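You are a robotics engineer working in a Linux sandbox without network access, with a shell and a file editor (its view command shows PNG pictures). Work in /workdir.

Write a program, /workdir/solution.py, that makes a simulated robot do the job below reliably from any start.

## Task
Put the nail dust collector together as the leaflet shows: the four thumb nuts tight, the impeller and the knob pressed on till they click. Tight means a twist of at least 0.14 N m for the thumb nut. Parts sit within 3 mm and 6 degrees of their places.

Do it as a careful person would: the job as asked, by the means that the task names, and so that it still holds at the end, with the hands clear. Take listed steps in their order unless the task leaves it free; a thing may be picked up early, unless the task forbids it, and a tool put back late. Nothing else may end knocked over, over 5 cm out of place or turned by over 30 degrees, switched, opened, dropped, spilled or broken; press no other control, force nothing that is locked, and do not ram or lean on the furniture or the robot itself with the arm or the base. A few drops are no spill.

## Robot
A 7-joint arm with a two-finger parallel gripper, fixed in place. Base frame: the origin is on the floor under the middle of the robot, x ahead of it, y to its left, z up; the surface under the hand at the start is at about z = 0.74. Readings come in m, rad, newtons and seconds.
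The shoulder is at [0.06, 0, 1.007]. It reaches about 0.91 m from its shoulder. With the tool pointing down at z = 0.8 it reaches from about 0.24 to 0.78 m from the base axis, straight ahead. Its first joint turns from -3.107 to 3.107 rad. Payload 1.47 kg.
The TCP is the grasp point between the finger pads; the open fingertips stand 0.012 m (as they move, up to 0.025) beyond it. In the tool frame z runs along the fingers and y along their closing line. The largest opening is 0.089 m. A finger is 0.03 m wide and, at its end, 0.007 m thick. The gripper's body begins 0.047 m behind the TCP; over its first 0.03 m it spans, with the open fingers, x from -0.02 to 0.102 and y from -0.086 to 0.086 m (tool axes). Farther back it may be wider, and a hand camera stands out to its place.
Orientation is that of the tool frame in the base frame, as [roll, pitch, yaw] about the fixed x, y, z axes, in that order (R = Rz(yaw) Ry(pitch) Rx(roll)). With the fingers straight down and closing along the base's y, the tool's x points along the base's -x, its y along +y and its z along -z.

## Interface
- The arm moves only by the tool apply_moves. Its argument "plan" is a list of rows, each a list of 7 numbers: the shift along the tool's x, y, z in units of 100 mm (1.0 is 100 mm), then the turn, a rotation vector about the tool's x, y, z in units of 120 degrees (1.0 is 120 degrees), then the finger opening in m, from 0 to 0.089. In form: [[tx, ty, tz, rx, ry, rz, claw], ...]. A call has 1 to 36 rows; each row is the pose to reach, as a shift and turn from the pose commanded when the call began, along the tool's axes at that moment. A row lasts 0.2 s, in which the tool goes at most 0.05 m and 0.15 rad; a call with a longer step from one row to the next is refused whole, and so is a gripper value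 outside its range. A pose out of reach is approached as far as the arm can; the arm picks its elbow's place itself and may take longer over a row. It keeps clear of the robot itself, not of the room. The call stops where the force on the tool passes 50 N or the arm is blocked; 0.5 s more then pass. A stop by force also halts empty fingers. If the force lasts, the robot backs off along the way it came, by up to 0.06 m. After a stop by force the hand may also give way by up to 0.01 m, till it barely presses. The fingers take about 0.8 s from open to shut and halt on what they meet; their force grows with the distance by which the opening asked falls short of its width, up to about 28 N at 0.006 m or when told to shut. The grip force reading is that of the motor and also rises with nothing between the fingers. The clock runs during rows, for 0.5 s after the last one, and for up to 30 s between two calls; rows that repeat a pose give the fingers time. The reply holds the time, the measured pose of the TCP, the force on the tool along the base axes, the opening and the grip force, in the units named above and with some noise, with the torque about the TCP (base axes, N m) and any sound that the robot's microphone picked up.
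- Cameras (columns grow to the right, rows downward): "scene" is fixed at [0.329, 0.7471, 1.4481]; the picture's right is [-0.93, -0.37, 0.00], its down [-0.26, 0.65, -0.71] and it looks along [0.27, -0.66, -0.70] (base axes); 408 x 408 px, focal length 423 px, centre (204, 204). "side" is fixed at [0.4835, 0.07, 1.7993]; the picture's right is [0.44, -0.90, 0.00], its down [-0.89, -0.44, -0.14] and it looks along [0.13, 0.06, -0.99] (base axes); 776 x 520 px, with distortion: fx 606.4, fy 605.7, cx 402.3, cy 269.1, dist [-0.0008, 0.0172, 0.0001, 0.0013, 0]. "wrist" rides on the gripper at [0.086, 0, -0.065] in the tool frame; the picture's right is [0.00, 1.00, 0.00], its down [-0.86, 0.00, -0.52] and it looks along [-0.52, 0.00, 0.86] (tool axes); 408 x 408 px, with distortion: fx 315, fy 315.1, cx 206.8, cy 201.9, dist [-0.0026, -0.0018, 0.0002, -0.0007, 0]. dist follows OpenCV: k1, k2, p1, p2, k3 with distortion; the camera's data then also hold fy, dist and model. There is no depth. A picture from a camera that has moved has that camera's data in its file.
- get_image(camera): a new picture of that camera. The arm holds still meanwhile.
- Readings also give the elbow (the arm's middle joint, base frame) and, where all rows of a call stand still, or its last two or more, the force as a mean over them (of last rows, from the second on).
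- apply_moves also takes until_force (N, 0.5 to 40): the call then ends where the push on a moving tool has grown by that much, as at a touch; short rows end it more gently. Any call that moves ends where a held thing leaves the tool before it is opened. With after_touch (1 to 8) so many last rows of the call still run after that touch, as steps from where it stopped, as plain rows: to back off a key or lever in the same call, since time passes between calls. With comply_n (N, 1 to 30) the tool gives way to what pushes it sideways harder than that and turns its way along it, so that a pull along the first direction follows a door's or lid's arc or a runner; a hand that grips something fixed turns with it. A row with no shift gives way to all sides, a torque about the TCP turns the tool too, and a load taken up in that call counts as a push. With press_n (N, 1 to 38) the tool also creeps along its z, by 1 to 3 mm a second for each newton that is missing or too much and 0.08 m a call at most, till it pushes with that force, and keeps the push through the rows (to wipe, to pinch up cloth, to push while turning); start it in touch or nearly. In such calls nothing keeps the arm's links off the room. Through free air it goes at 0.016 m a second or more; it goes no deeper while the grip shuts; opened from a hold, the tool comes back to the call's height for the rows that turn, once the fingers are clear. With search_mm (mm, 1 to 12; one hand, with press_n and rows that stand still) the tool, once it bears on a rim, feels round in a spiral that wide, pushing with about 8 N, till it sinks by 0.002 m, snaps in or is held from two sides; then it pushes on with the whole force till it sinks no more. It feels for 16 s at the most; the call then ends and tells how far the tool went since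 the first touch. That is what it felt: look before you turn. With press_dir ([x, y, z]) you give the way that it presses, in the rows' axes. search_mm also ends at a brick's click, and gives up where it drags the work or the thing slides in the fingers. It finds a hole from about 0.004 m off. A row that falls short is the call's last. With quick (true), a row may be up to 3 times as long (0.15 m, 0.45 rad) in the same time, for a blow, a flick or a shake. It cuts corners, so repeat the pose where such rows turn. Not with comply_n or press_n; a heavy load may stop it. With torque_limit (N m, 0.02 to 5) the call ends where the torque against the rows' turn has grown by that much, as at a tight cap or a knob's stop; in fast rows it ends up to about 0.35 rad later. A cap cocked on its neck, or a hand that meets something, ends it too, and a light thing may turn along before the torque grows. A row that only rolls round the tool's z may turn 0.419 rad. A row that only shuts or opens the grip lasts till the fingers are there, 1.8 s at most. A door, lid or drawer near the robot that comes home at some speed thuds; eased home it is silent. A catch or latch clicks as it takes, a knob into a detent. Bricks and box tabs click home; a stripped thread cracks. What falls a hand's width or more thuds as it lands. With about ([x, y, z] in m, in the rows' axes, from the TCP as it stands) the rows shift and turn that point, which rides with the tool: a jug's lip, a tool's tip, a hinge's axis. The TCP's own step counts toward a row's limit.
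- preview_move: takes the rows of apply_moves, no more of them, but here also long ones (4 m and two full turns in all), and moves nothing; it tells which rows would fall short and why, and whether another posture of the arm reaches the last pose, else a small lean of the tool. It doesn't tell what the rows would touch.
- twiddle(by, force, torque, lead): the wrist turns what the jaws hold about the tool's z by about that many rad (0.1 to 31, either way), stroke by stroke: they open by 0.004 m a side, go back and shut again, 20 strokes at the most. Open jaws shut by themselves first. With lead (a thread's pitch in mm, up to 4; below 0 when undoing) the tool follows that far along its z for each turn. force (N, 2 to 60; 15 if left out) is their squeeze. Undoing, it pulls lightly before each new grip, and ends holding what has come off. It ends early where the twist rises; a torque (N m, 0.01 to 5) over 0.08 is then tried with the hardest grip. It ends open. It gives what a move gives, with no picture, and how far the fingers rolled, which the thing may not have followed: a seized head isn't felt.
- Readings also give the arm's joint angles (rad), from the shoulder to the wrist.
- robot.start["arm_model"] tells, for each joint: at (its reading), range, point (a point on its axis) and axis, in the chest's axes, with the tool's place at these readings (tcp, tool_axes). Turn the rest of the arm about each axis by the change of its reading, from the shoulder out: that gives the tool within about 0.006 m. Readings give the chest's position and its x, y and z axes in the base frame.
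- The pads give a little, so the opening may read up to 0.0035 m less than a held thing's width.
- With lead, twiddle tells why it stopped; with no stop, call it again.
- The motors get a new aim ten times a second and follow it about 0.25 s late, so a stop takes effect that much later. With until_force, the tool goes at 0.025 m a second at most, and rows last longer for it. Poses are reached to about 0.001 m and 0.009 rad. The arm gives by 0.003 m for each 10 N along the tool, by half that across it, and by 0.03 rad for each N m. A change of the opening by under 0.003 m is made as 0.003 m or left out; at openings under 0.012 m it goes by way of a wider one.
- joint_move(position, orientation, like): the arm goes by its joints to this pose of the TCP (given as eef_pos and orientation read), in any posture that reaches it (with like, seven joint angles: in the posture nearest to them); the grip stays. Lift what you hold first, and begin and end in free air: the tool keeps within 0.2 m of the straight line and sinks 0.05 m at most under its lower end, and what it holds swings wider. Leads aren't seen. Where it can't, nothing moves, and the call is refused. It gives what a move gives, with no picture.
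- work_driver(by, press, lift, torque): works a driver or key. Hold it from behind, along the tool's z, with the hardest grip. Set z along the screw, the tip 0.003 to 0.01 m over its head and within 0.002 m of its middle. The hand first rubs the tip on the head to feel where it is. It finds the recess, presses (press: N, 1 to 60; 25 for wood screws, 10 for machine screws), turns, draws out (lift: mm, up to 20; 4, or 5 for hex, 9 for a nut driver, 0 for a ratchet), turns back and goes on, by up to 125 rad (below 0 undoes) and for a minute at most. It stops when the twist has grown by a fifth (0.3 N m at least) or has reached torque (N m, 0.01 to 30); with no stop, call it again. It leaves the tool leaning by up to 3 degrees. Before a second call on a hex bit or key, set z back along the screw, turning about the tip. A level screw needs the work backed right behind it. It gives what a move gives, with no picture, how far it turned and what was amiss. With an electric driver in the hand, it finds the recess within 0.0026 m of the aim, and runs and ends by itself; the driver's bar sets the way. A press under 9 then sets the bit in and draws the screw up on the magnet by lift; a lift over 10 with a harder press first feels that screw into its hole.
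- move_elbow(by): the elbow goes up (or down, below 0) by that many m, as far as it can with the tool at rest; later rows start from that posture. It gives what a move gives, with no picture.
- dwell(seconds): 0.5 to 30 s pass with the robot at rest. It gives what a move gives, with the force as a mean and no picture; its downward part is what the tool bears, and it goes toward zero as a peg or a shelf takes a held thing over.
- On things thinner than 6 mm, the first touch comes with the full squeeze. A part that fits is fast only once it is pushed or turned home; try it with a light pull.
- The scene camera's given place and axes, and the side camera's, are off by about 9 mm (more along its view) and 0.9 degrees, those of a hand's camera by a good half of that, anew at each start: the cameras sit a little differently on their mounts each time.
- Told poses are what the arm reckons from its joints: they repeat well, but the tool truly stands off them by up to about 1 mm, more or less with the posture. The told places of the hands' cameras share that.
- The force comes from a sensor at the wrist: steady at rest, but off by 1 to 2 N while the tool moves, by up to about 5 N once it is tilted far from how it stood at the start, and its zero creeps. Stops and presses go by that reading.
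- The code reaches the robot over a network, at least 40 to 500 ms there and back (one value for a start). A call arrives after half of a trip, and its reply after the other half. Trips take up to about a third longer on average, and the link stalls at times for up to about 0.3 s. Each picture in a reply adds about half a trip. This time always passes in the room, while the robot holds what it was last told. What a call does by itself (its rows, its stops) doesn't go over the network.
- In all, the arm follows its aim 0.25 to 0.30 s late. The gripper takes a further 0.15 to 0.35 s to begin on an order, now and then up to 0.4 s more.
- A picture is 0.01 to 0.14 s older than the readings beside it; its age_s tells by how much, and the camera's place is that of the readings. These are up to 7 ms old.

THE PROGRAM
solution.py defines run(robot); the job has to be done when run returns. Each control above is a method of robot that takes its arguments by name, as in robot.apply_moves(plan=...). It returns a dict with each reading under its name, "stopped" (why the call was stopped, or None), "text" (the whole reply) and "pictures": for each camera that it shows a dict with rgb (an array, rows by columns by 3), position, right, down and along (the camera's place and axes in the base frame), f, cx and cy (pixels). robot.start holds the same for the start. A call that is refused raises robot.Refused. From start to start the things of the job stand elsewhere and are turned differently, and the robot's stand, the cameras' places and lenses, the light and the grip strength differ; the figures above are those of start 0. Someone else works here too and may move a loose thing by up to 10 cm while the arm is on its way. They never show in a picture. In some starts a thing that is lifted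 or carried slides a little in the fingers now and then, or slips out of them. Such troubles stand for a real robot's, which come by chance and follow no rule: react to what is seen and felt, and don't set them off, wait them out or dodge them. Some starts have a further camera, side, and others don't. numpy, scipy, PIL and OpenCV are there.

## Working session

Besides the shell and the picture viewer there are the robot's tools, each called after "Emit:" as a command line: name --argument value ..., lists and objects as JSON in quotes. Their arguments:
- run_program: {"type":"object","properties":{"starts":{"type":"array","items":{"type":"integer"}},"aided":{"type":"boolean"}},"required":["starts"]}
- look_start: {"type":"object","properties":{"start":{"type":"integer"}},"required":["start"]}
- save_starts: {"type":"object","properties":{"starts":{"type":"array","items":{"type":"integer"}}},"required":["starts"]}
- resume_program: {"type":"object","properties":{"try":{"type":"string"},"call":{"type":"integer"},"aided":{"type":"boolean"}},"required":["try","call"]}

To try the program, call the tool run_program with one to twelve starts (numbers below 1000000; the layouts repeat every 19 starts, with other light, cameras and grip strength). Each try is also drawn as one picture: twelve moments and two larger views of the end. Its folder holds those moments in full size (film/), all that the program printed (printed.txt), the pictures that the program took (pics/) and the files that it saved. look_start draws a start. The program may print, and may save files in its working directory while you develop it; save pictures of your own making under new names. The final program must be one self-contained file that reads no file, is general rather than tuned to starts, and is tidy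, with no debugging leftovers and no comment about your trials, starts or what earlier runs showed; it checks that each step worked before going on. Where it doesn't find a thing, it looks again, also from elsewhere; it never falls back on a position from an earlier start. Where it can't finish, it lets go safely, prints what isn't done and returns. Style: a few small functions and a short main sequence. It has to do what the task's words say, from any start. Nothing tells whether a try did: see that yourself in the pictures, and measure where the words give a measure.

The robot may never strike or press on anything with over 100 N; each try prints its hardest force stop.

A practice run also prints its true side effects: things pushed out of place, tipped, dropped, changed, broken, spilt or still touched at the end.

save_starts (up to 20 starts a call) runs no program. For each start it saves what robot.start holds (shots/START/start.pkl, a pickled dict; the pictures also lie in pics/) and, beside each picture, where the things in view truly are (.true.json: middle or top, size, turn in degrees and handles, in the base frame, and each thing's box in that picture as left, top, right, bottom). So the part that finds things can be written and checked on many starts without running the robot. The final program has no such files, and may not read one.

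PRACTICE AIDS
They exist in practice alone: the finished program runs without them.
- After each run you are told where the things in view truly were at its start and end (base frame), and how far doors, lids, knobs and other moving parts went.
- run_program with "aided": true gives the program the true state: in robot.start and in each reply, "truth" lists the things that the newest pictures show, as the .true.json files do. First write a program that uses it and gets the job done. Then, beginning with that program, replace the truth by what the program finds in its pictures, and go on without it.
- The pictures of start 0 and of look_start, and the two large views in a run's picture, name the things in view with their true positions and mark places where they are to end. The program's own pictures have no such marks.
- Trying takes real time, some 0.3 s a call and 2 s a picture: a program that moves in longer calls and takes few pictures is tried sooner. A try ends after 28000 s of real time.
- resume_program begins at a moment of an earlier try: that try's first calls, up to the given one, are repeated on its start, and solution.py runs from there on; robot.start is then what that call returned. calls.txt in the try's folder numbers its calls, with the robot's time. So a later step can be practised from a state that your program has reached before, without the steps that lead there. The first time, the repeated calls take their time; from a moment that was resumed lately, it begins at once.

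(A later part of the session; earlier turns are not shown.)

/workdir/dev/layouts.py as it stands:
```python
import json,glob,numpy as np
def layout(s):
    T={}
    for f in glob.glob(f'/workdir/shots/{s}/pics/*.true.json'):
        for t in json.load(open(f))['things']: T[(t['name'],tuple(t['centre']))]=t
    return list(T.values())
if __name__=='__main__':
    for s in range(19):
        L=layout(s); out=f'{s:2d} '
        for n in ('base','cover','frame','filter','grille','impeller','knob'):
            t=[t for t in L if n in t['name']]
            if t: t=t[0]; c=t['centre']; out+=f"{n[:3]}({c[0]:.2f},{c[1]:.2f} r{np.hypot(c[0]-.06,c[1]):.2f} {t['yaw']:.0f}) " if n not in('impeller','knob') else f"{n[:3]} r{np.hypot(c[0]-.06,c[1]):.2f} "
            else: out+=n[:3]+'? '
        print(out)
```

```bash
cd /workdir; cat src/d_vision.py src/e_arm.py
```

```text
# ---------------------------------------------------------------- seeing

CELL = 2 * MM


class View:
    """A picture with its camera; mount corrects the camera's given place."""

    def __init__(self, picture, mount=np.eye(4), tool=None, opening=0.0):
        self.told = pose(picture["position"])
        self.told[:3, :3] = Rotation.from_matrix(np.c_[picture["right"], picture["down"], picture["along"]]).as_matrix()
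        self.camera, self.tool = self.told @ mount, tool
        self.focus = np.array([picture["f"], picture.get("fy", picture["f"])])
        self.centre = np.array([picture["cx"], picture["cy"]])
        self.dist = picture.get("dist", np.zeros(5))
        rgb = cv2.GaussianBlur(picture["rgb"].astype(np.float32), (0, 0), 0.6)
        red, green, blue = np.log(rgb + 4).transpose(2, 0, 1)
        self.tones = np.dstack([red - green, blue - green, green])
        self.slopes = [cv2.Scharr(rgb, -1, *way) / 32 for way in ((1, 0), (0, 1))]
        self.clear = np.ones(rgb.shape[:2], np.float32)
        if tool is not None:
            self.clear = self.without([apply(tool, box.rims(0)[0] * MM) for box in fingers(opening)]).clear

    def without(self, hulls):
        """The view with these bodies blanked out."""
        view, clear = copy(self), self.clear.copy()
        for hull in hulls:
            cv2.fillConvexPoly(clear, cv2.convexHull(self.project(hull).round().astype(np.int32)), 0)
        view.clear = cv2.erode(clear, np.ones((7, 7)), borderValue=0)
        return view

    def project(self, points):
        local = apply(inverse(self.camera), points)
        flat = np.clip(local[..., :2] / np.maximum(local[..., 2:], 0.01), -1.5, 1.5)
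        k1, k2, p1, p2 = self.dist[:4]
        square = (flat ** 2).sum(axis=-1, keepdims=True)
        scale = 1 + k1 * square + k2 * square ** 2 + 2 * (flat @ [[p2], [p1]])
        return (flat * scale + square * [p2, p1]) * self.focus + self.centre

    def sees(self, points, parts):
        """Which points lie in the picture with no finger and no part before them."""
        seen = sample(self.clear, self.project(points)[None])[0] > 0.9
        steps = np.r_[0.8, 1.6, np.arange(3, 30, 2), np.arange(30, 140, 4)] * MM
        rays = points[:, None] + unit(self.camera[:3, 3] - points)[:, None] * steps[:, None]
        for part in parts:
            near = (norm(rays - part.middle, axis=-1) < part.kind.radius + part.kind.height / 2) & seen[:, None]
            inside = np.zeros_like(near)
            inside[near] = part.distance(rays[near]) < -0.1 * MM
            seen &= ~inside.any(axis=1)
        return seen


def sample(image, pixels):
    return cv2.remap(image, pixels.astype(np.float32), None, cv2.INTER_LINEAR)


def edge_strips(part, view, others, motions, reach):
    """Across each visible edge point: how edge-like the picture is, and how far each motion shifts the point."""
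    points, tangents = apply(part.pose, part.kind.edges), part.kind.tangents @ part.pose[:3, :3].T
    plain = ((points - view.camera[:3, 3]) @ part.pose[:3, :3] * part.kind.facing).sum(axis=1) >= 0
    seen = plain & view.sees(points, [part] + others)
    points, tangents = points[seen], tangents[seen]
    if not len(points):
        return np.zeros((0, len(reach))), np.zeros((0, len(motions)))
    pixels = view.project(points)
    along = unit(view.project(points + tangents * MM) - pixels)
    across = along[:, ::-1] * (1, -1)
    shifts = [((view.project(apply(motion, points)) - pixels) * across).sum(axis=1) for motion in motions]
    strips = pixels[:, None] + across[:, None] * reach[:, None]
    slopes = np.stack([sum(sample(slope, strips + along[:, None] * k) for k in (-1.5, 0, 1.5)) / 3
                       for slope in view.slopes], axis=-1)
    strength = norm(np.einsum("nsck,nk->nsc", slopes, across), axis=2)
    strength -= norm(np.einsum("nsck,nk->nsc", slopes, along), axis=2)
    return np.maximum(strength, 0) * sample(view.clear, strips), np.transpose(shifts)


def edge_peaks(strength, reach):
    """Where in the strips the edges lie, to a fraction of a pixel, and how much each counts."""
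    before, after = np.roll(strength, 1, axis=1), np.roll(strength, -1, axis=1)
    peak = (strength > before) & (strength >= after) & (strength > 1.2)
    places = reach + 0.25 * (after - before) / np.maximum(2 * strength - before - after, 1e-9)
    return places, peak * strength / (strength + 3)


def fit(part, views, others, spread, axes=np.eye(4)):
    """Lays the part's edges on those in the views and tells which share of them was met.

    spread is how far the part may be off along and about the given axes, in mm and degrees."""
    frame = pose(part.middle) @ pose(-axes[:3, 3]) @ axes
    spread = np.multiply(spread, [MM] * 3 + [DEG] * 3)
    start, state, reach = part.pose, np.zeros(6), np.arange(-30, 30.1, 0.5)
    draws = np.random.default_rng(0).normal(size=(1500, 6))

    def motion(amounts):
        return frame @ nudge(amounts * spread) @ inverse(frame)

    for scale in (1.0, 0.3, 0.0):
        small = [motion(state + 0.01 * step) @ inverse(motion(state)) for step in np.eye(6)]
        strength, shifts = map(np.vstack, zip(*(edge_strips(part, view, others, small, reach) for view in views)))
        if len(shifts) < 10:
            part.pose = start
            return 0.0
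        shifts, rows = shifts * 100, np.arange(len(shifts))
        places, weights = edge_peaks(strength, reach)
        if scale:
            blur = max(0.8, 0.25 * scale * np.median(norm(shifts, axis=1)))
            near = np.max([np.roll(weights, k, axis=1) * np.exp(-k * k / (8 * blur ** 2)) for k in range(-16, 17)], axis=0)
            trials = draws * scale
            columns = np.clip((trials @ shifts.T - reach[0]) * 2 + 0.5, 0, len(reach) - 1).astype(int)
            step = trials[np.argmax(near[rows, columns].mean(axis=1) - 0.004 * ((state + trials) ** 2).sum(axis=1))]
        else:
            step = np.zeros(6)
            for blur in (1.5, 1.5, 1.0, 1.0, 0.7, 0.7, 0.7):
                near = weights * np.exp(-0.5 * ((places - (shifts @ step)[:, None]) / blur) ** 2)
                pull = shifts.T * near.max(axis=1)
                step = np.linalg.solve(pull @ shifts + np.eye(6), pull @ places[rows, near.argmax(axis=1)] - state)
        state = state + step
        part.pose = motion(state) @ start
    return np.mean(near.max(axis=1) > 0.15)


def table_map(centre, half, cell):
    """A grid of points at the centre's height."""
    x, y = np.meshgrid(*(np.arange(-size, size + cell / 2, cell) for size in half), indexing="ij")
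    return np.dstack([x, y, 0 * x]) + centre


def find_board(views, centre, half):
    """Two opposite corners of the green board, and its tones."""
    grid, cells, tones = table_map(centre, half, 5 * MM), [], []
    for view in views:
        pixels = view.project(grid)
        tone, seen = sample(view.tones, pixels), sample(view.clear, pixels) > 0.9
        green = cv2.medianBlur(-tone[..., :2].mean(axis=2), 5)
        mask = seen & (green > 0.075) & (green < 0.25) & (abs(tone[..., 0] - tone[..., 1] + 0.06) < 0.2)
        mask = cv2.morphologyEx(mask.astype(np.uint8), cv2.MORPH_OPEN, np.ones((5, 5))) > 0
        cells.append(grid[mask])
        tones.append(tone[mask])
    cells = np.vstack(cells)
    if len(cells) < 500:
        raise Trouble("the work board is not in sight")
    cells = cells[np.all(abs(cells - np.median(cells, axis=0))[:, :2] < BOARD_HALF, axis=1)]
    return np.percentile(cells, [0.3, 99.7], axis=0), np.median(np.vstack(tones), axis=0)


@lru_cache(maxsize=None)
def template(kind, yaw):
    """A grid in the plane of the kind's upper face, and weights: above 0 on that face, below 0 just beside it."""
    patch = table_map(UP * kind.face, [np.ceil(kind.radius / CELL + 5) * CELL] * 2, CELL)
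    turned = apply(pose(yaw=-yaw), patch)
    face = (kind.distance(turned - UP * MM) < 0) & (kind.distance(turned + UP * MM) > 0)
    border = (cv2.dilate(face.astype(np.uint8), np.ones((9, 9))) > 0) & ~face
    return patch, face / face.sum() - 0.6 * border / border.sum()


def likely_poses(kind, views, board_tones, centre, half, count):
    """The level poses at which the kind's colour fills its upper face and ends there, with their scores."""
    grid, likeness, seen, found = table_map(centre, half, CELL), 0, 0, []
    for view in views:
        pixels = view.project(grid + UP * kind.face)
        clear = sample(view.clear, pixels)
        likeness, seen = likeness + clear * kind.tint.likeness(sample(view.tones, pixels) - board_tones), seen + clear
    likeness = (likeness / (seen + 0.01)).astype(np.float32)
    for yaw in np.arange(0, kind.period or 0.01, 5 * DEG):
        score = cv2.filter2D(likeness, -1, template(kind, yaw)[1], borderType=0)
        peaks = np.argwhere((score == cv2.dilate(score, np.ones((9, 9)))) & (score > 0.08))
        found += [(score[i, j], pose(grid[i, j], yaw)) for i, j in peaks]
    return distinct(kind, found, count)


@lru_cache(maxsize=None)
def probes(kind):
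    """Points that show the kind's colour and points beside them that do not, with weights above and below 0."""
    if kind is IMPELLER:
        blades = [(radius, (z - 7) / 32, z) for radius in (22, 30, 38) for z in (1, 7, 13)]
        hub, gaps = list(product([15], (0, 0.5), (1, 24))), [(30, 0.5, 7), *product([38, 46], (0.4, 0.6), [7]), (46, 0, 7)]
        points = [apply(pose(yaw=(blade + share) * 2 * np.pi / 7), np.array([radius, 0, z]) * MM)
                  for radius, share, z in blades + hub + gaps for blade in range(7)]
        return np.array(points), np.repeat([1, -1.5], [7 * len(blades + hub), 7 * len(gaps)])
    patch, weights = template(kind, 0.0)
    picks = np.random.default_rng(0).choice(weights.size, 300, p=abs(weights.ravel()) / abs(weights).sum())
    return patch.reshape(-1, 3)[picks], np.sign(weights.ravel()[picks])


def sloping_pose(kind, views, board_tones, where):
    """The pose near a given one, at any slope, at which the kind's colour fills its outline best."""
    (points, weights), random = probes(kind), np.random.default_rng(0)
    maps = [(view.clear * kind.tint.likeness(view.tones - board_tones)).astype(np.float32) for view in views]
    face, steps = where @ pose(UP * kind.face), np.zeros((1, 6))
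    for scale in 0.72 ** np.arange(11):
        steps = random.choice(steps, 1200) + scale * random.normal(0, (0.01, 0.01, 0.02, 0.3, 0.3, 0.2), (1200, 6))
        moved = (points - UP * kind.face) @ Rotation.from_rotvec(-steps[:, 3:]).as_matrix() + steps[:, None, :3]
        scores = sum(sample(cv2.GaussianBlur(likeness, (0, 0), 5 * scale), view.project(apply(face, moved))) @ weights
                     for likeness, view in zip(maps, views))
        steps = steps[np.argsort(-scores)[:30]]
    return face @ nudge(steps[0]) @ pose(-UP * kind.face)


def distinct(kind, scored, count):
    """The best of the scored poses that differ clearly from one another."""
    kept = []
    for score, where in sorted(scored, key=lambda entry: -entry[0]):
        if len(kept) < count and not any(norm(step[:3]) < 15 * MM and abs(wrap(step[5], kind.period or 1)) < 20 * DEG
                                         for step in (gap(other, where) for _, other in kept)):
            kept.append((score, where))
    return kept


def recognise(kind, views, others, board_tones, centre, half):
    """The parts of a kind that lie about the centre, the surest first."""
    found, loose = [], 1 if kind.period else 0
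    for colour, where in likely_poses(kind, views, board_tones, centre, half, kind.count + 3):
        part = Part(kind, where)
        if all(other.distance(where[:3, 3] + 3 * MM * UP) > 0 for other in others):
            found.append((fit(part, views, others, (3, 3, 0.7, 1.5 * loose, 1.5 * loose, 3 * loose)) + colour / 2, part))
    sure = []
    for score, part in sorted(found, key=lambda entry: -entry[0]):
        if score > 0.8 and all(norm(part.middle - other.middle) > 1.5 * kind.radius for other in sure):
            sure.append(part)
    return sure


def unexplained(kind, views, others):
    """The views without the known parts that have much the same colour as this kind."""
    hulls = [part.hull for part in others if kind.tint.likeness(np.float32(part.kind.upright.tint.middle)) > 0.1]
    return [view.without(hulls) for view in views]


def colouring(part, views, others, board_tones):
    """How much of the part's colour the views show just inside its edges."""
    points = apply(part.pose, part.kind.core)
    tones = [sample(view.tones, view.project(points)[None])[0][view.sees(points, others)] for view in views]
    return part.kind.upright.tint.likeness(np.vstack(tones) - board_tones).sum() / (sum(map(len, tones)) + 1)


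def overhangs(part, board):
    return np.any((part.hull < board[0])[:, :2] | (part.hull > board[1])[:, :2])


def rests(part, others, board):
    """Whether the part could lie there: on the table, the board or another part, and not deep inside one."""
    foot, room = part.hull[:, 2].min() - board[0, 2], part.clearance(others)
    on_table = foot > -BOARD_THICKNESS * overhangs(part, board) - 4 * MM and abs(part.middle - board.mean(axis=0))[0] < 0.22
    return on_table and (foot < 3 * MM or room < 4 * MM) and room > -np.clip(part.kind.radius / 4, 3 * MM, 10 * MM)


def settle(part, views, others, board):
    """Moves a small fallen part on to the surface that lies within a few mm of its foot, and fits it again there."""
    foot, rises = np.r_[part.middle[:2], part.hull[:, 2].min()], np.arange(5, -5, -0.2) * MM
    plumb = foot + rises[:, None] * UP
    solid = np.any([plumb[:, 2] < board[0, 2] - BOARD_THICKNESS] + [other.distance(plumb) < 0 for other in others], axis=0)
    if solid.any() and not solid[0]:
        part.pose = raised(part.pose, rises[solid.argmax()])
        fit(part, views, others, (1, 1, 0.1, 0, 0, 2 if part.kind.period else 0))


def attitudes(kind, views, board_tones, where):
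    """Ways in which a part may lie where its colour was seen, each with the spread that is left open."""
    if kind.radius < SMALL:
        middle = apply(where, 0.85 * kind.face * UP)
        return [(Part(way, pose(middle, yaw * DEG, lean * DEG) @ pose(-UP * way.height / 2)),
                 (2, 2, 3, give, give, 12 if way.period else give))
                for way in [kind] + TOPPLED if way.upright is kind
                for lean, give in ((0, 0), (0, 8), (28, 8), (-28, 8)) for yaw in range(0, 360 if lean or way.period else 1, 30)]
    slopes = [sloping_pose(kind, views, board_tones, where @ nudge([0, 0, 0, x, y, 0]))
              for x, y in ((0, 0), (1, 0), (-1, 0), (0, 1), (0, -1))]
    if kind is IMPELLER:
        return [(Part(kind, slope if tilt(slope) > 6 * DEG else levelled(slope, slope[2, 3])), (1, 1, 1, 0, 0, 0))
                for slope in slopes if slope[2, 2] > 0.3]
    return [(Part(kind, where), (2, 2, 3, 2, 2, 2))] + [(Part(kind, slope), (2, 2, 3, 4, 4, 4)) for slope in slopes]


def recognise_fallen(kind, views, others, board, board_tones, guess):
    """The part near a guessed pose as seen from two sides, at any height and whichever way up; None if there is none."""
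    plain, patches, found = unexplained(kind, views, others), [], [(0.72, None)]
    for level in board[0, 2] + np.arange(-16, 105, 4) * MM:
        patches += likely_poses(kind, plain, board_tones, np.r_[guess[:2, 3], level], [kind.radius + 0.07] * 2, 2)
    ways = [way for _, where in distinct(kind, patches, 2) for way in attitudes(kind, plain, board_tones, where)]
    for part, spread in [(Part(kind, guess), (2, 2, 3, 0, 0, 0))] * (kind is not IMPELLER) + ways:
        share = fit(part, views, others, spread)
        if rests(part, others, board) and colouring(part, views, others, board_tones) > 0.22:
            found.append((share - 0.01 * spread[3] + 0.08 * (part.kind in TOPPLED), part))
    return max(found, key=lambda entry: entry[0])[1]


def sight_marks(views, board_tones, centre, half):
    """The tops of the sleeves and nuts: their rough places, and each one's pixel in each view."""
    marks, sightings = [], []
    for view, kind in product(views, (SLEEVE, NUT)):
        for part in recognise(kind, [view], [], board_tones, centre, half):
            top = apply(part.pose, UP * kind.face)
            if all(norm(mark - top[:2]) > 15 * MM for mark in marks):
                marks.append(top[:2])
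            sightings.append((view, np.argmin(norm(marks - top[:2], axis=1)), kind.face, view.project(top)))
    return marks, sightings


def sight_fingertips(views):
    """The middle of each open fingertip's dark outline, as a point and as the pixel where it is seen."""
    view, sightings = views[0], []
    slopes = np.mean([np.dstack(np.gradient(view.tones[..., 2])[::-1]) for view in views], axis=0)
    for side in (-1, 1):
        points, out = (apply(view.tool, rows * (1, side, 1) * MM) for rows in (OUTLINE[:, :3], OUTLINE[:, 3:]))
        pixels = view.project(points)
        across = unit(view.project(points + out - view.tool[:3, 3]) - pixels)
        for reach in (30, 1.5):
            shifts = np.array(list(product(np.linspace(-reach, reach, 61), repeat=2)))
            pixels = pixels + shifts[np.argmax((sample(slopes, pixels + shifts[:, None]) * across).sum(axis=(1, 2)))]
        sightings.append((points.mean(axis=0), view.project(points.mean(axis=0)) + (pixels - view.project(points))[0]))
    return sightings


def calibrate(views, marks, sightings, height):
    """The camera's mount, the fingers' offset from the told TCP and the board's height on which all sightings agree."""
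    def errors(state, tips, scale):
        places, offset = state[9:].reshape(-1, 2), views[0].tool[:3, :2] @ state[6:8]
        for view in views:
            view.camera = view.told @ nudge(state[:6])
        misses = [view.project(np.r_[places[mark], state[8] + face]) - pixel for view, mark, face, pixel in sightings]
        return np.r_[np.arcsinh(np.ravel(misses) / scale), state[3:6] * 20, state[6:8] / MM, (state[8] - height) * 50,
                     np.ravel([views[0].project(point + offset) - pixel for point, pixel in tips]) * 10]

    state = np.r_[np.zeros(8), height, np.ravel(marks)]
    for scale in (3.0, 0.5, 0.5):
        result = least_squares(errors, state, x_scale=MM, args=(sight_fingertips(views), scale))
        state = result.x
    if len(sightings) < len(marks) + 10 or np.median(abs(result.fun)) > 1.5:
        raise Trouble("the hand camera's place could not be measured")
    return nudge(state[:6]), pose((*state[6:8], 0)), state[8]


# ---------------------------------------------------------------- moving

def line(start, end, stride, turn=0.09):
    """Evenly spaced poses on the straight way."""
    step = gap(start, end)
    count = int(max(norm(step[:3]) / stride, norm(step[3:]) / turn)) + 1
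    return [start @ nudge(step * share) for share in np.arange(1, count + 1) / count]


def route(start, *legs):
    """Poses along straight legs, each given by its end and its stride."""
    poses = [start]
    for end, stride in legs:
        poses += line(poses[-1], end, stride)
    return poses[1:]


def slant(tool):
    """What is left of a tool pose without its place and heading."""
    return inverse(pose(tool[:3, 3], heading(tool))) @ tool


def arc(start, end):
    """Poses on a way round the shoulder that starts and ends gently and keeps the camera off the robot's side."""
    def polar(tool):
        swing = azimuth(tool[:3, 3])
        return np.array([swing, norm((tool[:3, 3] - SHOULDER)[:2]), tool[2, 3], wrap(heading(tool) - swing)])

    first, change, turn = polar(start), polar(end) - polar(start), gap(slant(start), slant(end))
    count = int(max(norm(change[:3]) / 0.028, (abs(change[0] + change[3]) + norm(turn)) / 0.09)) + 2
    poses = []
    for share in (1 - np.cos(np.linspace(0, np.pi, count + 1)[1:])) / 2:
        swing, radius, height, yaw = first + share * change
        place = [SHOULDER[0] + radius * np.cos(swing), SHOULDER[1] + radius * np.sin(swing), height]
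        poses.append(pose(place, swing + yaw) @ slant(start) @ nudge(turn * share))
    return poses


def drawn_in(tool):
    """The tool pose moved towards the shoulder, to where the hand can turn freely."""
    outward = (tool[:3, 3] - SHOULDER) * (1, 1, 0)
    return pose(min(0.52 / norm(outward) - 1, 0) * outward) @ tool


def passage(start, end):
    """An arc with the tool's slant changed on the way, first or last, or one nearer the robot, whichever suits the arm."""
    detours = [[], *([here @ inverse(slant(here)) @ slant(there)] for here, there in ((start, end), (end, start))),
               [drawn_in(start), drawn_in(end)]]
    ways = [sum(map(arc, [start] + stops, stops + [end]), []) for stops in detours]
    return min(ways, key=lambda way: sum(not reachable(tool, 0) for tool in way))


class Arm:
    """The robot's controls in terms of tool poses, and its latest readings."""

    def __init__(self, robot):
        self.robot, self.opening, self.sounds, self.snags = robot, WIDE_OPEN, "", []
        self.mount, self.offset = np.eye(4), np.eye(4)
        self.note(robot.start)

    def note(self, reply):
        told = nudge(np.r_[reply["eef_pos"], Rotation.from_euler("xyz", reply["orientation"]).as_rotvec()])
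        self.tool = self.aim = told @ self.offset
        self.joints, self.width, self.stopped = reply["joint angles"], reply["gripper_width"], reply["stopped"]
        self.listen(reply)

    def listen(self, reply):
        self.sounds += str(reply.get("heard") or "")

    def follow(self, poses, **options):
        """Runs through the poses; False if that was stopped on the way.

        Rows count from the pose last commanded, which is reckoned along and drawn towards the measured one."""
        back = inverse(self.offset)
        while poses:
            turns = np.cumsum([norm(gap(*pair)[3:]) for pair in zip([self.aim] + poses, poses[:36])])
            start, batch, poses = self.aim, poses[:sum(turns < 3.1)], poses[sum(turns < 3.1):]
            steps = [gap(start @ back, goal @ back) / np.repeat([0.1, 120 * DEG], 3) for goal in batch]
            self.note(self.robot.apply_moves(plan=[[*map(float, step), self.opening] for step in steps], **options))
            if self.stopped:
                return False
            if "torque_limit" in options:
                self.aim = batch[-1]
            elif "press_n" not in options:
                trust = min(0.3 + norm(gap(start, batch[-1])[:3]) / 0.15, 1.0)
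                self.aim = batch[-1] @ nudge(gap(batch[-1], self.tool) * np.repeat([trust, 0.3], 3))
        return True

    def glide(self, poses):
        """Runs through poses in free air."""
        if not self.follow(poses):
            raise Trouble(f"the arm was stopped: {self.stopped}")
        if norm(gap(self.tool, poses[-1])[:3]) > 6 * MM:
            raise Trouble("a place was out of reach")

    def rise(self, height):
        if not self.follow(line(self.aim, raised(self.aim, height), 5 * MM)):
            raise Trouble(f"the arm was stopped: {self.stopped}")

    def feel(self, force, *legs):
        """Moves along straight legs and tells whether something was touched."""
        return not self.follow(route(self.aim, *legs), until_force=force)

    def approach(self, *legs, slack=1.5 * MM):
        """Moves along straight legs on which nothing should be in the way."""
        if self.feel(5, *legs) and norm(gap(self.tool, legs[-1][0])[:3]) > slack:
            self.balk("something is in the hand's way")

    def balk(self, reason):
        """Gives up at this pose and remembers it, so that another is tried next."""
        self.snags.append(self.tool)
        raise Trouble(reason)

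    def grip(self, opening):
        self.opening = float(np.clip(opening, 0, WIDE_OPEN))
        if not self.follow([self.aim]):
            self.follow([self.aim])

    def bear_down(self, force, rows=10):
        """Pushes straight down and gives way sideways."""
        self.follow([self.aim] * rows, press_n=force, press_dir=(-UP @ self.aim[:3, :3]).tolist(), comply_n=2)

    @property
    def contorted(self):
        return abs(self.joints[2]) > 1.0 or abs(self.joints[4]) > 2.3 or self.joints[5] < 0

    def unfold(self):
        """Goes by the joints to the home pose, with the elbow up and the camera away from the robot."""
        angles = Rotation.from_matrix(HOME[:3, :3]).as_euler("xyz")
        self.note(self.robot.joint_move(position=HOME[:3, 3].tolist(), orientation=angles.tolist(),
                                        like=posture(HOME)[0].tolist()))

    def look(self):
        reply = self.robot.get_image(camera="wrist")
        self.listen(reply)
        return View(reply["pictures"]["wrist"], self.mount, self.tool, self.width)
```

```bash
cd /workdir; cat src/f_plan.py src/g_job.py src/h_handle.py
```

```text
# ---------------------------------------------------------------- planning

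LEANS = np.array([0, 10, 18, 25, 32, 39, 46, 53]) * DEG
TOP_RATE = 12


def alike(kind, where):
    """All poses in which a part stands just as it does in the given one."""
    return [where @ pose(yaw=yaw) for yaw in np.arange(0, 2 * np.pi - 0.01, kind.period or 15 * DEG)]


def overhead(tool, ceiling, below=0.0):
    """The tool raised so far that the fingers, and what hangs below the TCP, pass over the ceiling."""
    return raised(tool, max(0.0, ceiling + max(below, 0.03) - tool[2, 3]))


def rate(bench, tool, opening, part=None, below=0.0):
    """How good a tool pose is for gripping or letting go of the part; -inf if it is out of reach or too tight."""
    if not (reachable(tool) and reachable(overhead(tool, bench.ceiling(), below), 4 * MM)):
        return -np.inf
    obstacles, room = bench.others(part) + [bench.slab], []
    for height in (0.8, 5, 25):
        body = Part(hand(opening), raised(tool, height * MM))
        room.append(min(body.clearance(obstacles), body.hull[:, 2].min() - bench.centre[2] + BOARD_THICKNESS))
        if room[-1] < MM:
            return -np.inf
    joints, left = posture(tool)
    snags = sum(norm((snag - tool)[:2, 3]) < 6 * MM and norm(gap(snag, tool)[3:]) < 20 * DEG for snag in bench.arm.snags)
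    return (min(*room[1:], 6 * MM) / MM + min(left, 30 * MM) / (8 * MM) + 3 * min(joints[5], 0.7)
            - 0.4 * abs(joints[6]) - 8 * snags)


def plan_grip(bench, part, seats, cost=lambda where: 0.0):
    """The best way to take a part and to put it on one of the seats: (grip, hold, its pose now, its pose then).

    With no seats it is only to be dragged."""
    goals, best, best_score = [(where, cost(where)) for seat in seats for where in alike(part.kind, seat)], None, -np.inf
    for hold, lean in product(part.kind.holds if seats else part.kind.handles, np.r_[LEANS, -LEANS[1:3]]):
        bonus = -hold.cost - max(lean, -3 * lean) / (5 * DEG)
        if bonus + 2 * TOP_RATE < best_score:
            continue
        grip = grip_pose(hold, lean)

        def merit(where):
            return rate(bench, where @ grip, hold.opening, part, grip[2, 3] + part.kind.sag if seats else 0.0)

        now = max(alike(part.kind, part.pose), key=merit)
        if bonus + merit(now) + TOP_RATE > best_score:
            then, price = max(goals or [(now, 0.0)], key=lambda goal: merit(goal[0]) - goal[1])
            if (score := merit(now) + merit(then) - price + bonus) > best_score:
                best, best_score = (grip, hold, now, then), score
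    return best


def plan_strokes(seat, others):
    """A grip on a nut and the longest falling row of headings through which the hand can turn it."""
    hold, plans = NUT.holds[0], []
    yaws = azimuth(seat[:3, 3]) + np.arange(150, -151, -5) * DEG
    for lean in LEANS:
        grip, run = grip_pose(hold, lean), []
        for yaw in yaws:
            tool = pose(seat[:3, 3], yaw) @ grip
            free = reachable(tool) and Part(hand(hold.opening), tool).clearance(others) > MM
            run = (run + [yaw])[-31:] if free else []
            plans.append((len(run) - lean / (4 * DEG) - 0.1 * abs(yaw - yaws[45]), grip, run))
    _, grip, run = max(plans, key=lambda plan: plan[0] if len(plan[2]) > 6 else -np.inf)
    if len(run) <= 6:
        raise Trouble("there is no room to turn the thumb nut")
    return grip, run[0], run[-1]


def free_spots(kind, board, others, count):
    """Poses on the board with room round them, near the robot; so many for each heading."""
    low, high = board
    spots = [pose(place, yaw) for place in table_map((low + high) / 2, (high - low)[:2] / 2, 20 * MM).reshape(-1, 3)
             for yaw in np.arange(0, kind.period or 0.01, 30 * DEG) - np.pi / 2]
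    spots.sort(key=lambda spot: abs(norm((spot[:3, 3] - SHOULDER)[:2]) - 0.55))
    found = []
    for room in (18 * MM, 9 * MM, 3 * MM):
        for part in (Part(kind, spot) for spot in spots):
            if sum(abs(wrap(heading(other) - heading(part.pose))) < 0.01 for other in found) < count:
                if not overhangs(part, board) and part.clearance(others) > room:
                    found.append(part.pose)
        if found:
            break
    return found


def viewpoints(target, distance, ceiling, yaws=(0, 30, -30, 60, -60), leans=(25, 12, 0, 35, 45)):
    """Tool poses from which the hand camera looks at the target."""
    for lean, yaw in product(leans, yaws):
        tool = pose(target, azimuth(target) + yaw * DEG, lean * DEG) @ FINGERS_DOWN @ pose(-LENS - SIGHT * distance)
        tool = overhead(tool, ceiling)
        if reachable(tool):
            yield tool


# ---------------------------------------------------------------- the workplace

TABLE, TABLE_HALF = np.array([0.65, 0.15, 0.745]), (0.45, 0.75)
OUTLOOKS = (((0, 30, -30), 0.0), ((50, 30, 0), -0.13), ((-50, -30, 0), 0.1))


class Bench:
    """The arm, and what is known of the board and the parts on it."""

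    def __init__(self, robot):
        self.arm = Arm(robot)
        self.loose, self.built = [], []
        self.held = self.grip = self.width = self.board = self.slab = self.tones = None

    @property
    def centre(self):
        return self.board.mean(axis=0)

    @property
    def holding(self):
        """Whether the part that was gripped is still between the fingers."""
        return self.held is not None and self.arm.width > 0.55 * self.width

    def others(self, part=None):
        return [other for other in self.built + self.loose if other is not part]

    def member(self, kind):
        return next((part for part in self.built if part.kind is kind), None)

    def missing(self, kind):
        return kind.count - sum(part.kind.upright is kind for part in self.others() + [self.held] if part)

    def ceiling(self):
        """The height above which the way is free, even if the cover has not been found."""
        top = max([self.centre[2] + 10 * MM] + [other.hull[:, 2].max() for other in self.others()])
        return top + self.missing(COVER) * COVER.height + 12 * MM

    def above(self, tool):
        if not self.held:
            return overhead(tool, self.ceiling())
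        foot = apply(tool @ inverse(self.grip), self.held.kind.hull)[:, 2].min() - self.held.kind.sag
        return overhead(tool, self.ceiling(), tool[2, 3] - foot)

    def go_home(self):
        start = self.above(self.arm.aim)
        self.arm.follow(line(self.arm.aim, start, 6 * MM) + passage(start, HOME))
        if self.arm.contorted:
            self.arm.unfold()

    def travel(self, goal):
        """Goes up, over everything and carefully down to the goal."""
        if self.arm.contorted and not self.held:
            self.go_home()
        start, end = self.above(self.arm.aim), self.above(goal)
        self.arm.glide(line(self.arm.aim, start, 15 * MM) + passage(start, end))
        if end[2, 3] > goal[2, 3] + MM:
            self.arm.approach((goal, 5 * MM))

    def view_from(self, tool):
        self.arm.opening = WIDE_OPEN
        self.travel(tool)
        return self.arm.look()

    def view_of(self, target, distance, **choices):
        """A picture of the target, as a list that is empty where the arm can't look at it."""
        def hidden(tool):
            ray = np.linspace(target + 10 * MM * UP, apply(tool, LENS), 40)[3:]
            return any(other.kind is COVER and other.distance(ray).min() < 10 * MM for other in self.others())

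        tools = sorted(viewpoints(target, distance, self.ceiling(), **choices), key=hidden)
        return [self.view_from(tool) for tool in tools[:1]]

    def overview(self, yaws, shift):
        return [view for side in (-0.26, 0.0, 0.28)
                for view in self.view_of(self.centre + (shift, side, 0), 0.44, yaws=yaws)]


def get_ready(bench):
    """Finds the board, measures how the hand camera sits and finds the parts."""
    arm, bench.loose, bench.built = bench.arm, [], []
    arm.mount = arm.offset = np.eye(4)
    bench.board, _ = find_board([View(picture) for name, picture in arm.robot.start["pictures"].items()
                                 if name != "wrist"], TABLE, TABLE_HALF)
    arm.unfold()
    views = bench.overview(*OUTLOOKS[0])
    bench.board, bench.tones = find_board(views, bench.centre, BOARD_HALF)
    middle = np.r_[np.median(sight_marks(views, bench.tones, bench.centre, BOARD_HALF)[0], axis=0), bench.centre[2]]
    for yaw in (130, 60, -60, -130):
        views += bench.view_of(middle, 0.29, yaws=[yaw, 0.8 * yaw], leans=(10, 0, 20, 30))
    marks, sightings = sight_marks(views, bench.tones, bench.centre, BOARD_HALF)
    arm.mount, arm.offset, level = calibrate(views, marks, sightings, bench.centre[2])
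    arm.tool = arm.aim = arm.tool @ arm.offset
    bench.board, _ = find_board(views, np.r_[bench.centre[:2], level], BOARD_HALF)
    outline = Prism(tuple(np.ptp(bench.board, axis=0)[:2] / (2 * MM) + 4), -BOARD_THICKNESS / MM, 0)
    bench.slab = Part(Shape([outline]), pose(bench.centre))
    if not find_assembly(bench, views):
        take_stock(bench)
    for kind in KINDS[1:]:
        bench.loose += recognise(kind, views, bench.others(), bench.tones, bench.centre, BOARD_HALF)[:kind.count]


def take_stock(bench):
    """Checks where the assembly is, unless something lies on it, and forgets the parts that have gone from their places."""
    for outlook in OUTLOOKS:
        if find_assembly(bench, views := bench.overview(*outlook)):
            break
    if not bench.built:
        raise Trouble("the base was not found")
    bench.loose = [part for part in bench.loose if fit(part, views, bench.built, (1, 1, 0.3, 0, 0, 0.5)) > 0.65]


def search(bench, kind):
    """Looks from more and more sides for missing parts, going to each patch of their colour that is not accounted for."""
    for outlook in OUTLOOKS:
        views = unexplained(kind, bench.overview(*outlook), bench.others()) if bench.missing(kind) else []
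        patches = [patch for view in views for patch in
                   likely_poses(kind, [view], bench.tones, bench.centre + (0.04, 0, 0), (0.25, 0.62), kind.count + 1)]
        for _, where in distinct(kind, patches, bench.missing(kind) + 2):
            inspect(bench, kind, where)


def inspect(bench, kind, guess):
    """Looks for a missing part near a guessed pose, from two sides."""
    views, across = [], pose(yaw=azimuth(guess[:3, 3]))[:3, 1]
    for side in (-1, 1) if bench.missing(kind) else ():
        views += bench.view_of(guess[:3, 3] + 0.04 * side * across, 0.2 + kind.radius,
                               yaws=np.multiply((50, 25, 0, 80, 110), side), leans=(12, 25, 0, 35, 45))
    if len(views) == 2 and (part := recognise_fallen(kind, views, bench.others(), bench.board, bench.tones, guess)):
        if kind.radius < SMALL:
            settle(part, views, bench.others() + [bench.slab], bench.board)
        bench.loose.append(part)


def find_assembly(bench, views):
    """Finds the base, or the cover once that is on it."""
    anchor = bench.member(COVER) or bench.member(BASE)
    if anchor and track(bench, anchor, views, (2, 6, 15)) > 0.6:
        return True
    kind, level = (anchor.kind, anchor.pose[2, 3]) if anchor else (BASE, bench.centre[2])
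    for part in recognise(kind, views, [], bench.tones, np.r_[bench.centre[:2], level], BOARD_HALF)[:1]:
        if anchor:
            shift_assembly(bench, anchor, part.pose)
        else:
            bench.built = [Part(BASE, levelled(part.pose, level))]
        return True
    return False


def shift_assembly(bench, member, where):
    """Moves the assembly over the board so that one of its parts is at the given pose."""
    motion = levelled(where, member.pose[2, 3]) @ inverse(member.pose)
    for part in bench.built:
        part.pose = motion @ part.pose


def track(bench, member, views, doubts=(1, 5)):
    """Measures a part of the assembly and moves the rest along with it; tells how well it matched, 0 if hidden."""
    hiding, best, where = bench.others(member) + ([bench.held] if bench.held else []), -1.0, member.pose
    for doubt in doubts:
        seen = Part(member.kind, member.pose)
        if (share := fit(seen, views, hiding, (doubt, doubt, 0.4, 0, 0, 0.4 * doubt))) > best + 0.2:
            best, where = share, seen.pose
    if best > 0.4:
        shift_assembly(bench, member, where)
    return best


# ---------------------------------------------------------------- handling a part

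FINGER_ROOM = 9 * MM


def take_hold(bench, part, grip, hold):
    """Looks at the part from above, grips it and checks that it is between the fingers."""
    arm, turns = bench.arm, 1 if part.kind.period else 0
    view = bench.view_from(bench.above(part.pose @ grip))
    bench.loose.remove(part)
    if fit(part, [view], bench.others(), (2, 2, 0.3, 0.5 * turns, 0.5 * turns, turns)) < 0.5:
        raise Trouble(f"the {part.kind.name} is not where it was")
    goal, depth = part.pose @ grip, part.kind.height - hold.place[2] * MM
    arm.grip(hold.opening)
    arm.approach((part.pose @ raised(grip, depth + 8 * MM), 5 * MM), (goal, 3 * MM), slack=0.35 * depth)
    placed = grip @ nudge(gap(goal, arm.tool) * (1, 0, 1, 0, 1, 0))
    arm.grip(0)
    if not (12 if part.kind in TOPPLED else hold.width) - 3.5 < arm.width / MM < hold.width + 3.5:
        arm.balk(f"the {part.kind.name} was not gripped")
    bench.held, bench.grip, bench.width = part, placed, arm.width


def lift(bench, height):
    """Lifts the held part, and lets go if it is caught on something."""
    if bench.arm.feel(7, (raised(bench.arm.aim, height), 4 * MM)):
        raise Trouble(f"the {let_go(bench).kind.name} does not come up")


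def pick_up(bench, part, grip, hold):
    take_hold(bench, part, grip, hold)
    lift(bench, 12 * MM)


def check_grip(bench, view):
    """Measures how the held part sits in the fingers; a slide is believed only if the picture clearly shows it."""
    arm, kind = bench.arm, bench.held.kind
    turns, found, best = 1 if kind.period else 0, None, 0.5
    for slide, play in ((0.4, 0.4), (5, 0.4 + turns), (5, 0.4 + 4 * turns)):
        part = Part(kind, arm.tool @ inverse(bench.grip))
        spread = (play, 0.8 + turns * play / 4, slide, *np.multiply((0.8, 1.6, 1.6), turns * play))
        if (share := fit(part, [view], bench.others(), spread, pose(yaw=heading(arm.tool)))) > best:
            found, best = part, share + 0.15 - 0.08 * turns
    if not found:
        raise Trouble(f"the {kind.name} has shifted in the fingers")
    bench.held.pose, bench.grip = found.pose, inverse(found.pose) @ arm.tool


def let_go(bench):
    """Opens the fingers a little, draws them off upwards and returns the part."""
    arm, part = bench.arm, bench.held
    part.pose, bench.held = arm.tool @ inverse(bench.grip), None
    arm.grip(arm.width + FINGER_ROOM)
    arm.rise(35 * MM)
    return part


def set_down(bench, spot):
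    """Puts the held part on the board, and looks how a round one has settled."""
    goal = spot @ bench.grip
    bench.travel(raised(goal, 22 * MM + bench.held.kind.radius / 3))
    bench.arm.feel(4, (raised(goal, -12 * MM), 1.5 * MM))
    kind = let_go(bench).kind
    if kind.upright.period or (kind is UPTURNED_NUT and tilt(spot) < DEG):
        bench.loose.append(Part(kind, spot))
    else:
        inspect(bench, kind.upright, spot)


def best_spot(bench, kind, grip, opening):
    """The free spot on the board at which the hand can best let go of a part."""
    spots = [where for spot in free_spots(kind, bench.board, bench.others(), 12) for where in alike(kind, spot)]
    if not spots:
        raise Trouble(f"there is no room to put the {kind.name} down")
    return max(spots, key=lambda spot: rate(bench, spot @ grip, opening, below=grip[2, 3] + kind.sag))


def empty_hand(bench):
    """Puts a held part on a free spot, and takes the hand up and away from whatever it is at."""
    arm, part = bench.arm, bench.held
    arm.follow([arm.aim] * 3)
    if bench.holding:
        lift(bench, bench.above(arm.aim)[2, 3] - arm.aim[2, 3])
        set_down(bench, best_spot(bench, part.kind, bench.grip, arm.width + FINGER_ROOM))
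    bench.held = None
    if arm.opening == 0 and arm.width > 2 * MM:
        arm.grip(arm.width + FINGER_ROOM)
    bench.go_home()


def fetch(bench, kind, seat):
    """Takes a part so that it can go on its seat, by way of a free spot if need be; returns its pose there."""
    for _ in range(7):
        candidates = sorted((part for part in bench.loose if part.kind.upright is kind),
                            key=lambda part: (part.kind is kind, norm(part.middle - seat[:3, 3])))
        if not candidates:
            raise Trouble(f"no {kind.name} was found")
        if candidates[0].kind is not kind:
            tip_back(bench, candidates[0])
            continue
        for part in candidates:
            if tilt(part.pose) < 4 * DEG and (plan := plan_grip(bench, part, [seat])):
                grip, hold, part.pose, goal = plan
                pick_up(bench, part, grip, hold)
                return goal
        rearrange(bench, part, lambda where: 12 * abs(wrap(heading(where) - heading(seat), kind.period or 0.01)))
    raise Trouble(f"the {kind.name} could not be taken in a fitting grip")


def tip_back(bench, part):
    """Takes a toppled part and leans it back at a free spot, so far that it settles a quarter turn nearer upright."""
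    first, last, inset = (0, 55, 0.4) if part.kind in LYING else (-15, 63, 1.0)
    hold = Hold((0, 0, 1.5), 0, part.kind.holds[0].width, inset=inset)
    grip, opening = grip_pose(hold, first * DEG), hold.opening

    def cost(where):
        return TOP_RATE - rate(bench, where @ grip, opening, part)

    part.pose = min(alike(part.kind, part.pose), key=cost)
    if cost(part.pose) > TOP_RATE:
        return rearrange(bench, part, cost)
    pick_up(bench, part, grip, hold)
    tipped = pose(UP * 8 * MM, lean=(last - first - 90) * DEG) @ inverse(part.kind.roll)
    set_down(bench, best_spot(bench, part.kind.before, tipped @ grip, opening) @ tipped)


def rearrange(bench, part, cost=lambda where: 0.0):
    """Moves a part to the free spot near the robot that costs least, or first a larger one that is in the way."""
    spots = free_spots(part.kind, bench.board, bench.others(part), 3)
    plan = plan_grip(bench, part, spots, cost) if spots else None
    if part.kind is COVER and (not plan or tilt(plan[0]) > 42 * DEG):
        return drag(bench, part)
    if not plan:
        larger = [other for other in bench.loose if other.kind.radius > 2 * part.kind.radius]
        if not (near := [other for other in larger if other.distance(part.middle) < 50 * MM]):
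            raise Trouble(f"the {part.kind.name} is out of reach")
        return rearrange(bench, max(near, key=lambda other: other.kind.height),
                         lambda where: -50 * min(norm(where[:3, 3] - part.middle) - 0.25, 0))
    grip, hold, part.pose, spot = plan
    pick_up(bench, part, grip, hold)
    set_down(bench, spot)


def drag(bench, part):
    """Slides a part that is too far off to be lifted some way towards the robot."""
    others, plan = bench.others(part), plan_grip(bench, part, [])
    if not plan:
        raise Trouble(f"the {part.kind.name} is out of reach")
    grip, hold, part.pose, _ = plan
    shifts = [pose(-length * pose(yaw=azimuth(part.middle) + turn * DEG)[:3, 0])
              for length in (0.09, 0.05) for turn in (0, -20, 20, -40, 40)]
    shift = max(shifts, key=lambda shift: min(Part(part.kind, shift @ part.pose).clearance(others), 8 * MM))
    take_hold(bench, part, grip, hold)
    bench.arm.feel(8, (shift @ bench.arm.aim, 5 * MM))
    bench.loose.append(let_go(bench))
```

```bash
cd /workdir; cat src/i_steps.py
```

```text
# ---------------------------------------------------------------- the steps of the leaflet

THREAD = 6
TWIST = 0.2
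PROBES = [(0, 0, 0)] + [(ring * 0.8 * MM * np.cos(angle), ring * 0.8 * MM * np.sin(angle), 0) for ring in (1, 2, 3)
                        for angle in np.linspace(0, 2 * np.pi, 6 * ring, endpoint=False)]


def insert(bench, step, goal):
    """Brings the held part down on its seat, feeling for the way in."""
    arm, carrier, entry = bench.arm, bench.member(step.carrier), step.entry * MM
    goal = inverse(carrier.pose) @ goal

    def seated():
        return carrier.pose @ goal @ bench.grip

    def take_aim(need=0.0):
        view = arm.look()
        check_grip(bench, view)
        if 0 < track(bench, carrier, [view]) < need:
            arm.balk(f"the {carrier.kind.name} is not where it was")
        return arm.tool[2, 3] - seated()[2, 3]

    bench.travel(bench.above(seated()))
    height = take_aim()
    for count in (1, 7, 19, 37):
        arm.approach((raised(seated(), max(height, entry + 10 * MM)), 3 * MM), (raised(seated(), entry + 10 * MM), 5 * MM))
        take_aim(0.3)
        if any(lower(bench, pose(offset) @ seated(), entry) for offset in PROBES[:count]):
            return
        if (height := take_aim()) < 2.5 * MM:
            return
        lift(bench, 10 * MM + max(entry - height, 0))
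    raise Trouble(f"the {step.kind.name} does not go on")


def lower(bench, seated, entry):
    """Lowers the held part, slowly where it may be caught; tells whether it came to rest on its seat.

    A part that is met too early hangs lower in the fingers than was thought."""
    arm = bench.arm

    def height():
        return arm.tool[2, 3] - seated[2, 3]

    arm.feel(3, (raised(arm.aim, max(entry + 1.5 * MM - height(), 0)), 2 * MM), (raised(seated, entry + 1.5 * MM), 3 * MM),
             (raised(seated, entry - 4.5 * MM), 0.75 * MM), (raised(seated, min(2 * MM, entry - 4.5 * MM)), 3 * MM),
             (raised(seated, -4 * MM), 0.75 * MM))
    if bench.held.kind is NUT and not arm.stopped:
        bench.held.kind = UPTURNED_NUT
        raise Trouble("the thumb nut slides over the thread, so it is upside down")
    for force in (5, 8):
        if 1.5 * MM < height() < entry - 2.5 * MM:
            arm.feel(force, (raised(seated, -4 * MM), 1.5 * MM))
    if not bench.holding:
        raise Trouble(f"the {bench.held.kind.name} has slipped out")
    if height() > entry + MM:
        bench.grip = raised(bench.grip, height() - entry)
    return height() < 2.5 * MM


def check_seat(bench, step, part, sunk=0):
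    """Makes sure by a picture that the part sits where it belongs."""
    turns, view = 1 if part.kind.period else 0, bench.arm.look()
    seated = inverse(step.place(bench)) @ part.pose
    track(bench, bench.member(step.carrier), [view])
    place, part.pose = raised(step.place(bench), -sunk * MM), step.place(bench) @ seated
    share = fit(part, [view], bench.others(), (0.7, 0.7, 1.5, turns, turns, turns))
    off = gap(place, part.pose)
    if share < 0.5 or max(norm(off[:2]), abs(off[2])) > 2.5 * MM or tilt(part.pose) > 2 * DEG:
        raise Trouble(f"the {part.kind.name} does not sit right")
    part.pose = levelled(part.pose @ pose(UP * part.kind.face), place[2, 3])


def already_on(bench, step):
    """The step's part if it has got on to its seat in an earlier attempt, else None."""
    for part in bench.loose:
        off = gap(step.place(bench), part.pose)
        if part.kind is step.kind and norm(off[:2]) < 3 * MM and -(THREAD + 3) * MM < off[2] < 2.5 * MM:
            if tilt(part.pose) < 2 * DEG and abs(wrap(off[5], part.kind.period or 0.01)) < 3 * DEG:
                bench.loose.remove(part)
                return Part(part.kind, levelled(part.pose, step.place(bench)[2, 3]))
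    return None


def carry_out(bench, step):
    """Fetches the step's part, puts it on its seat and fastens it."""
    inspect(bench, step.kind, step.place(bench))
    for kind in KINDS[1:]:
        search(bench, kind)
    if not (part := already_on(bench, step)):
        goal = fetch(bench, step.kind, step.place(bench))
        bench.arm.sounds = ""
        insert(bench, step, goal)
        part = let_go(bench)
        check_seat(bench, step, part)
    if step.fasten:
        step.fasten(bench, step, part)
    bench.built.append(part)


def tighten(bench, step, nut):
    """Screws the nut down, stroke by stroke, till it has twice stood a firm twist."""
    arm, seat = bench.arm, raised(step.place(bench), -THREAD * MM)
    grip, first, last = plan_strokes(seat, bench.others())
    room = NUT.holds[0].opening

    def at(yaw):
        return pose(seat[:3, 3] + UP * (yaw - last) * 0.2 * MM, yaw) @ grip

    def sweep(start, end):
        return [at(yaw) for yaw in np.linspace(start, end, int(abs(end - start) / 0.135) + 2)[1:]]

    arm.opening = room
    bench.travel(at(first))
    firm = 0
    for _ in range(int(60 / (first - last)) + 3):
        arm.opening = 0.0
        firm = 0 if arm.follow([arm.aim] + sweep(first, last), torque_limit=TWIST) else firm + 1
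        if firm == 2 or arm.width < 18 * MM:
            break
        arm.opening = room
        arm.glide([arm.aim] + sweep(first - abs(wrap(heading(arm.aim) - first)), first))
    arm.grip(room)
    arm.rise(35 * MM)
    if firm < 2:
        raise Trouble("the thumb nut does not get tight")
    nut.pose = seat
    check_seat(bench, step, nut, THREAD)


def press_home(bench, step, part):
    """Pushes on the part's top with shut fingers, harder and harder till it clicks."""
    arm, top = bench.arm, apply(step.place(bench), UP * part.kind.height)
    tools = [pose(top, azimuth(top) + yaw * DEG, lean) @ FINGERS_DOWN @ pose((PAD * (lean > 0), 0, -fingertip(0)))
             for lean in LEANS for yaw in (0, 30, -30)]
    tool = max(tools, key=lambda tool: rate(bench, tool, 0) - tilt(tool) / (5 * DEG))
    if "snap" not in arm.sounds:
        arm.grip(0)
        bench.travel(raised(tool, 8 * MM))
        if not arm.feel(3, (raised(tool, -4 * MM), MM)):
            raise Trouble(f"the {part.kind.name} was not met")
        for force in (12, 25, 38):
            if "snap" not in arm.sounds:
                arm.bear_down(force)
        for _ in range(10):
            if "snap" in arm.sounds or not arm.follow([raised(arm.aim, -0.7 * MM)]):
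                break
        arm.follow(line(arm.aim, raised(arm.aim, 70 * MM), 5 * MM))
        arm.aim = arm.tool
    if "snap" not in arm.sounds:
        raise Trouble(f"the {part.kind.name} does not click")


@dataclass
class Step:
    """A part, the part that carries it, its seat on that and how far above it the two first meet (mm)."""
    kind: Kind
    carrier: Kind
    seat: tuple
    entry: float
    fasten: object = None

    def place(self, bench):
        return bench.member(self.carrier).pose @ pose(np.multiply(self.seat, MM))


STEPS = [*(Step(SLEEVE, BASE, (*at, 20), 48) for at in STUDS),
         Step(FRAME, BASE, (*FAN, 32), 36),
         *(Step(NUT, BASE, (*at, 57 + THREAD), 5, tighten) for at in STUDS),
         Step(IMPELLER, FRAME, (0, 0, 9.5), 9.5, press_home),
         Step(COVER, BASE, (0, 0, 12), 8),
         Step(FILTER, COVER, (*FAN, 64), 28),
         Step(GRILLE, COVER, (*FAN, 84), 8),
         Step(KNOB, COVER, (*SPINDLE, 94), 9, press_home)]


# ---------------------------------------------------------------- the job

ATTEMPTS = 9


def persist(bench, action, *details):
    """Does something, and again from a fresh look at the board as long as it goes wrong; tells whether it worked."""
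    for attempt in range(ATTEMPTS):
        try:
            if attempt and bench.built:
                empty_hand(bench)
                take_stock(bench)
            action(bench, *details)
            return True
        except (Trouble, bench.arm.robot.Refused) as trouble:
            print(f"Setback: {trouble}.")
    return False


def run(robot):
    bench, left = Bench(robot), list(STEPS)
    if persist(bench, get_ready):
        while left and persist(bench, carry_out, left[0]):
            left.pop(0)
    if bench.built:
        persist(bench, empty_hand)
    print("Not done: " + ", ".join(step.kind.name for step in left) if left else "The dust collector is put together.")
```

```bash
cd /workdir; cat dev/t_plan.py | head -50; cat dev/t_fetch.py | head -70
```

```text
import sys,time; sys.path.insert(0,'/workdir/dev')
from data import *
from layouts import layout
BASES={0:(.718,.102),2:(.768,.302),3:(.718,.202),5:(.718,.202),6:(.718,.152),7:(.668,.152),10:(.668,.102),13:(.718,.152),17:(.718,.152),18:(.618,.302)}
def world(s):
    L=layout(s); P=[p for p in map(tpart,[t for t in L if 'size' not in t or t['size'][0]<.6]) if p]
    if not any(p.kind is BASE for p in P): P.append(Part(BASE,pose((*BASES[s],.748),-np.pi/2)))
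    base=[p for p in P if p.kind is BASE][0]; c=base.pose[:3,3]-(.065,0,0); c[2]=.748
    return fakebench([base],[p for p in P if p is not base],[c-(.165,.345,0),c+(.165,.345,0)])
if __name__=='__main__':
  for s in map(int,sys.argv[1:]):
    b=world(s); out=f'{s}: '; t=time.time()
    for st in STEPS:
        k=st.kind; seat=st.place(b); c=sorted([p for p in b.loose if p.kind is k],key=lambda p:norm(p.middle-seat[:3,3]))
        if not c: out+=' none'; b.built.append(Part(k,seat)); continue
        for p in c:
            r=plan_grip(b,p,[seat])
            if r: break
        if r is None: out+=f' {k.name[:3]}:FAIL'
        else:
            g,h,a,bb=r
            w=sum(not reachable(T,0) for T in passage(overhead(a@g,b.ceiling(),g[2,3]+k.sag),overhead(bb@g,b.ceiling(),g[2,3]+k.sag)))
            out+=f' {k.name[:3]}:{tilt(g)/DEG:.0f}'+(f'/h{k.holds.index(h)}' if k.holds.index(h) else '')+(f'!{w}' if w else '')
        p.pose=seat; b.loose.remove(p)
        if k is NUT:
            p.pose=raised(seat,-THREAD*MM)
            try: g,f,l=plan_strokes(p.pose,b.others()); out+=f'[{tilt(g)/DEG:.0f},{(f-l)/DEG:.0f}]'
            except Trouble: out+='[FAIL]'
        b.built.append(p)
    print(out,round(time.time()-t),flush=True)
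import sys,time; sys.path.insert(0,'/workdir/dev')
import data
from data import *
from t_plan import world
LOG=[]
def pick_up(b,part,grip,hold):
    b.loose.remove(part); b.held,b.grip=part,grip; LOG.append(f'pick {kname(part.kind)} h{part.kind.handles.index(hold) if hold in part.kind.handles else "t"} lean{tilt(grip)/DEG:.0f} at{part.pose[:2,3].round(3).tolist()} y{heading(part.pose)/DEG:.0f} rate{rate(b,part.pose@grip,hold.width*MM+FINGER_ROOM):.1f}')
def set_down(b,spot):
    k=b.held.kind; b.held=None
    if tilt(spot)>.1: k=k.before; spot=pose((*spot[:2,3],b.centre[2]),heading(spot))
    b.loose.append(Part(k,spot)); LOG.append(f'put {spot[:2,3].round(3).tolist()} y{heading(spot)/DEG:.0f}')
class A:
    snags=[]; aim=np.eye(4)
    def feel(s,f,leg): s.shift=leg[0]
def let_go(b):
    p=b.held; b.held=None; p.pose=b.arm.shift@p.pose; LOG.append(f'drag {p.pose[:2,3].round(3).tolist()}'); return p
data.take_hold=data.pick_up=pick_up; data.set_down,data.let_go=set_down,let_go
def try_fetch(b,st):
    LOG.clear(); b.arm=A(); t=time.time()
    try: data.fetch(b,st.kind,st.place(b)); LOG.append('OK')
    except Trouble as e: LOG.append(f'TROUBLE {e}')
    return ' | '.join(LOG)+f' {time.time()-t:.0f}s'
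if __name__=='__main__':
  for s in map(int,sys.argv[1:]):
    b=world(s)
    for st in STEPS[:10]:
        p=next(p for p in b.loose if p.kind is st.kind); b.loose.remove(p); p.pose=st.place(b); b.built.append(p)
    print(s,try_fetch(b,STEPS[10]),flush=True)
```

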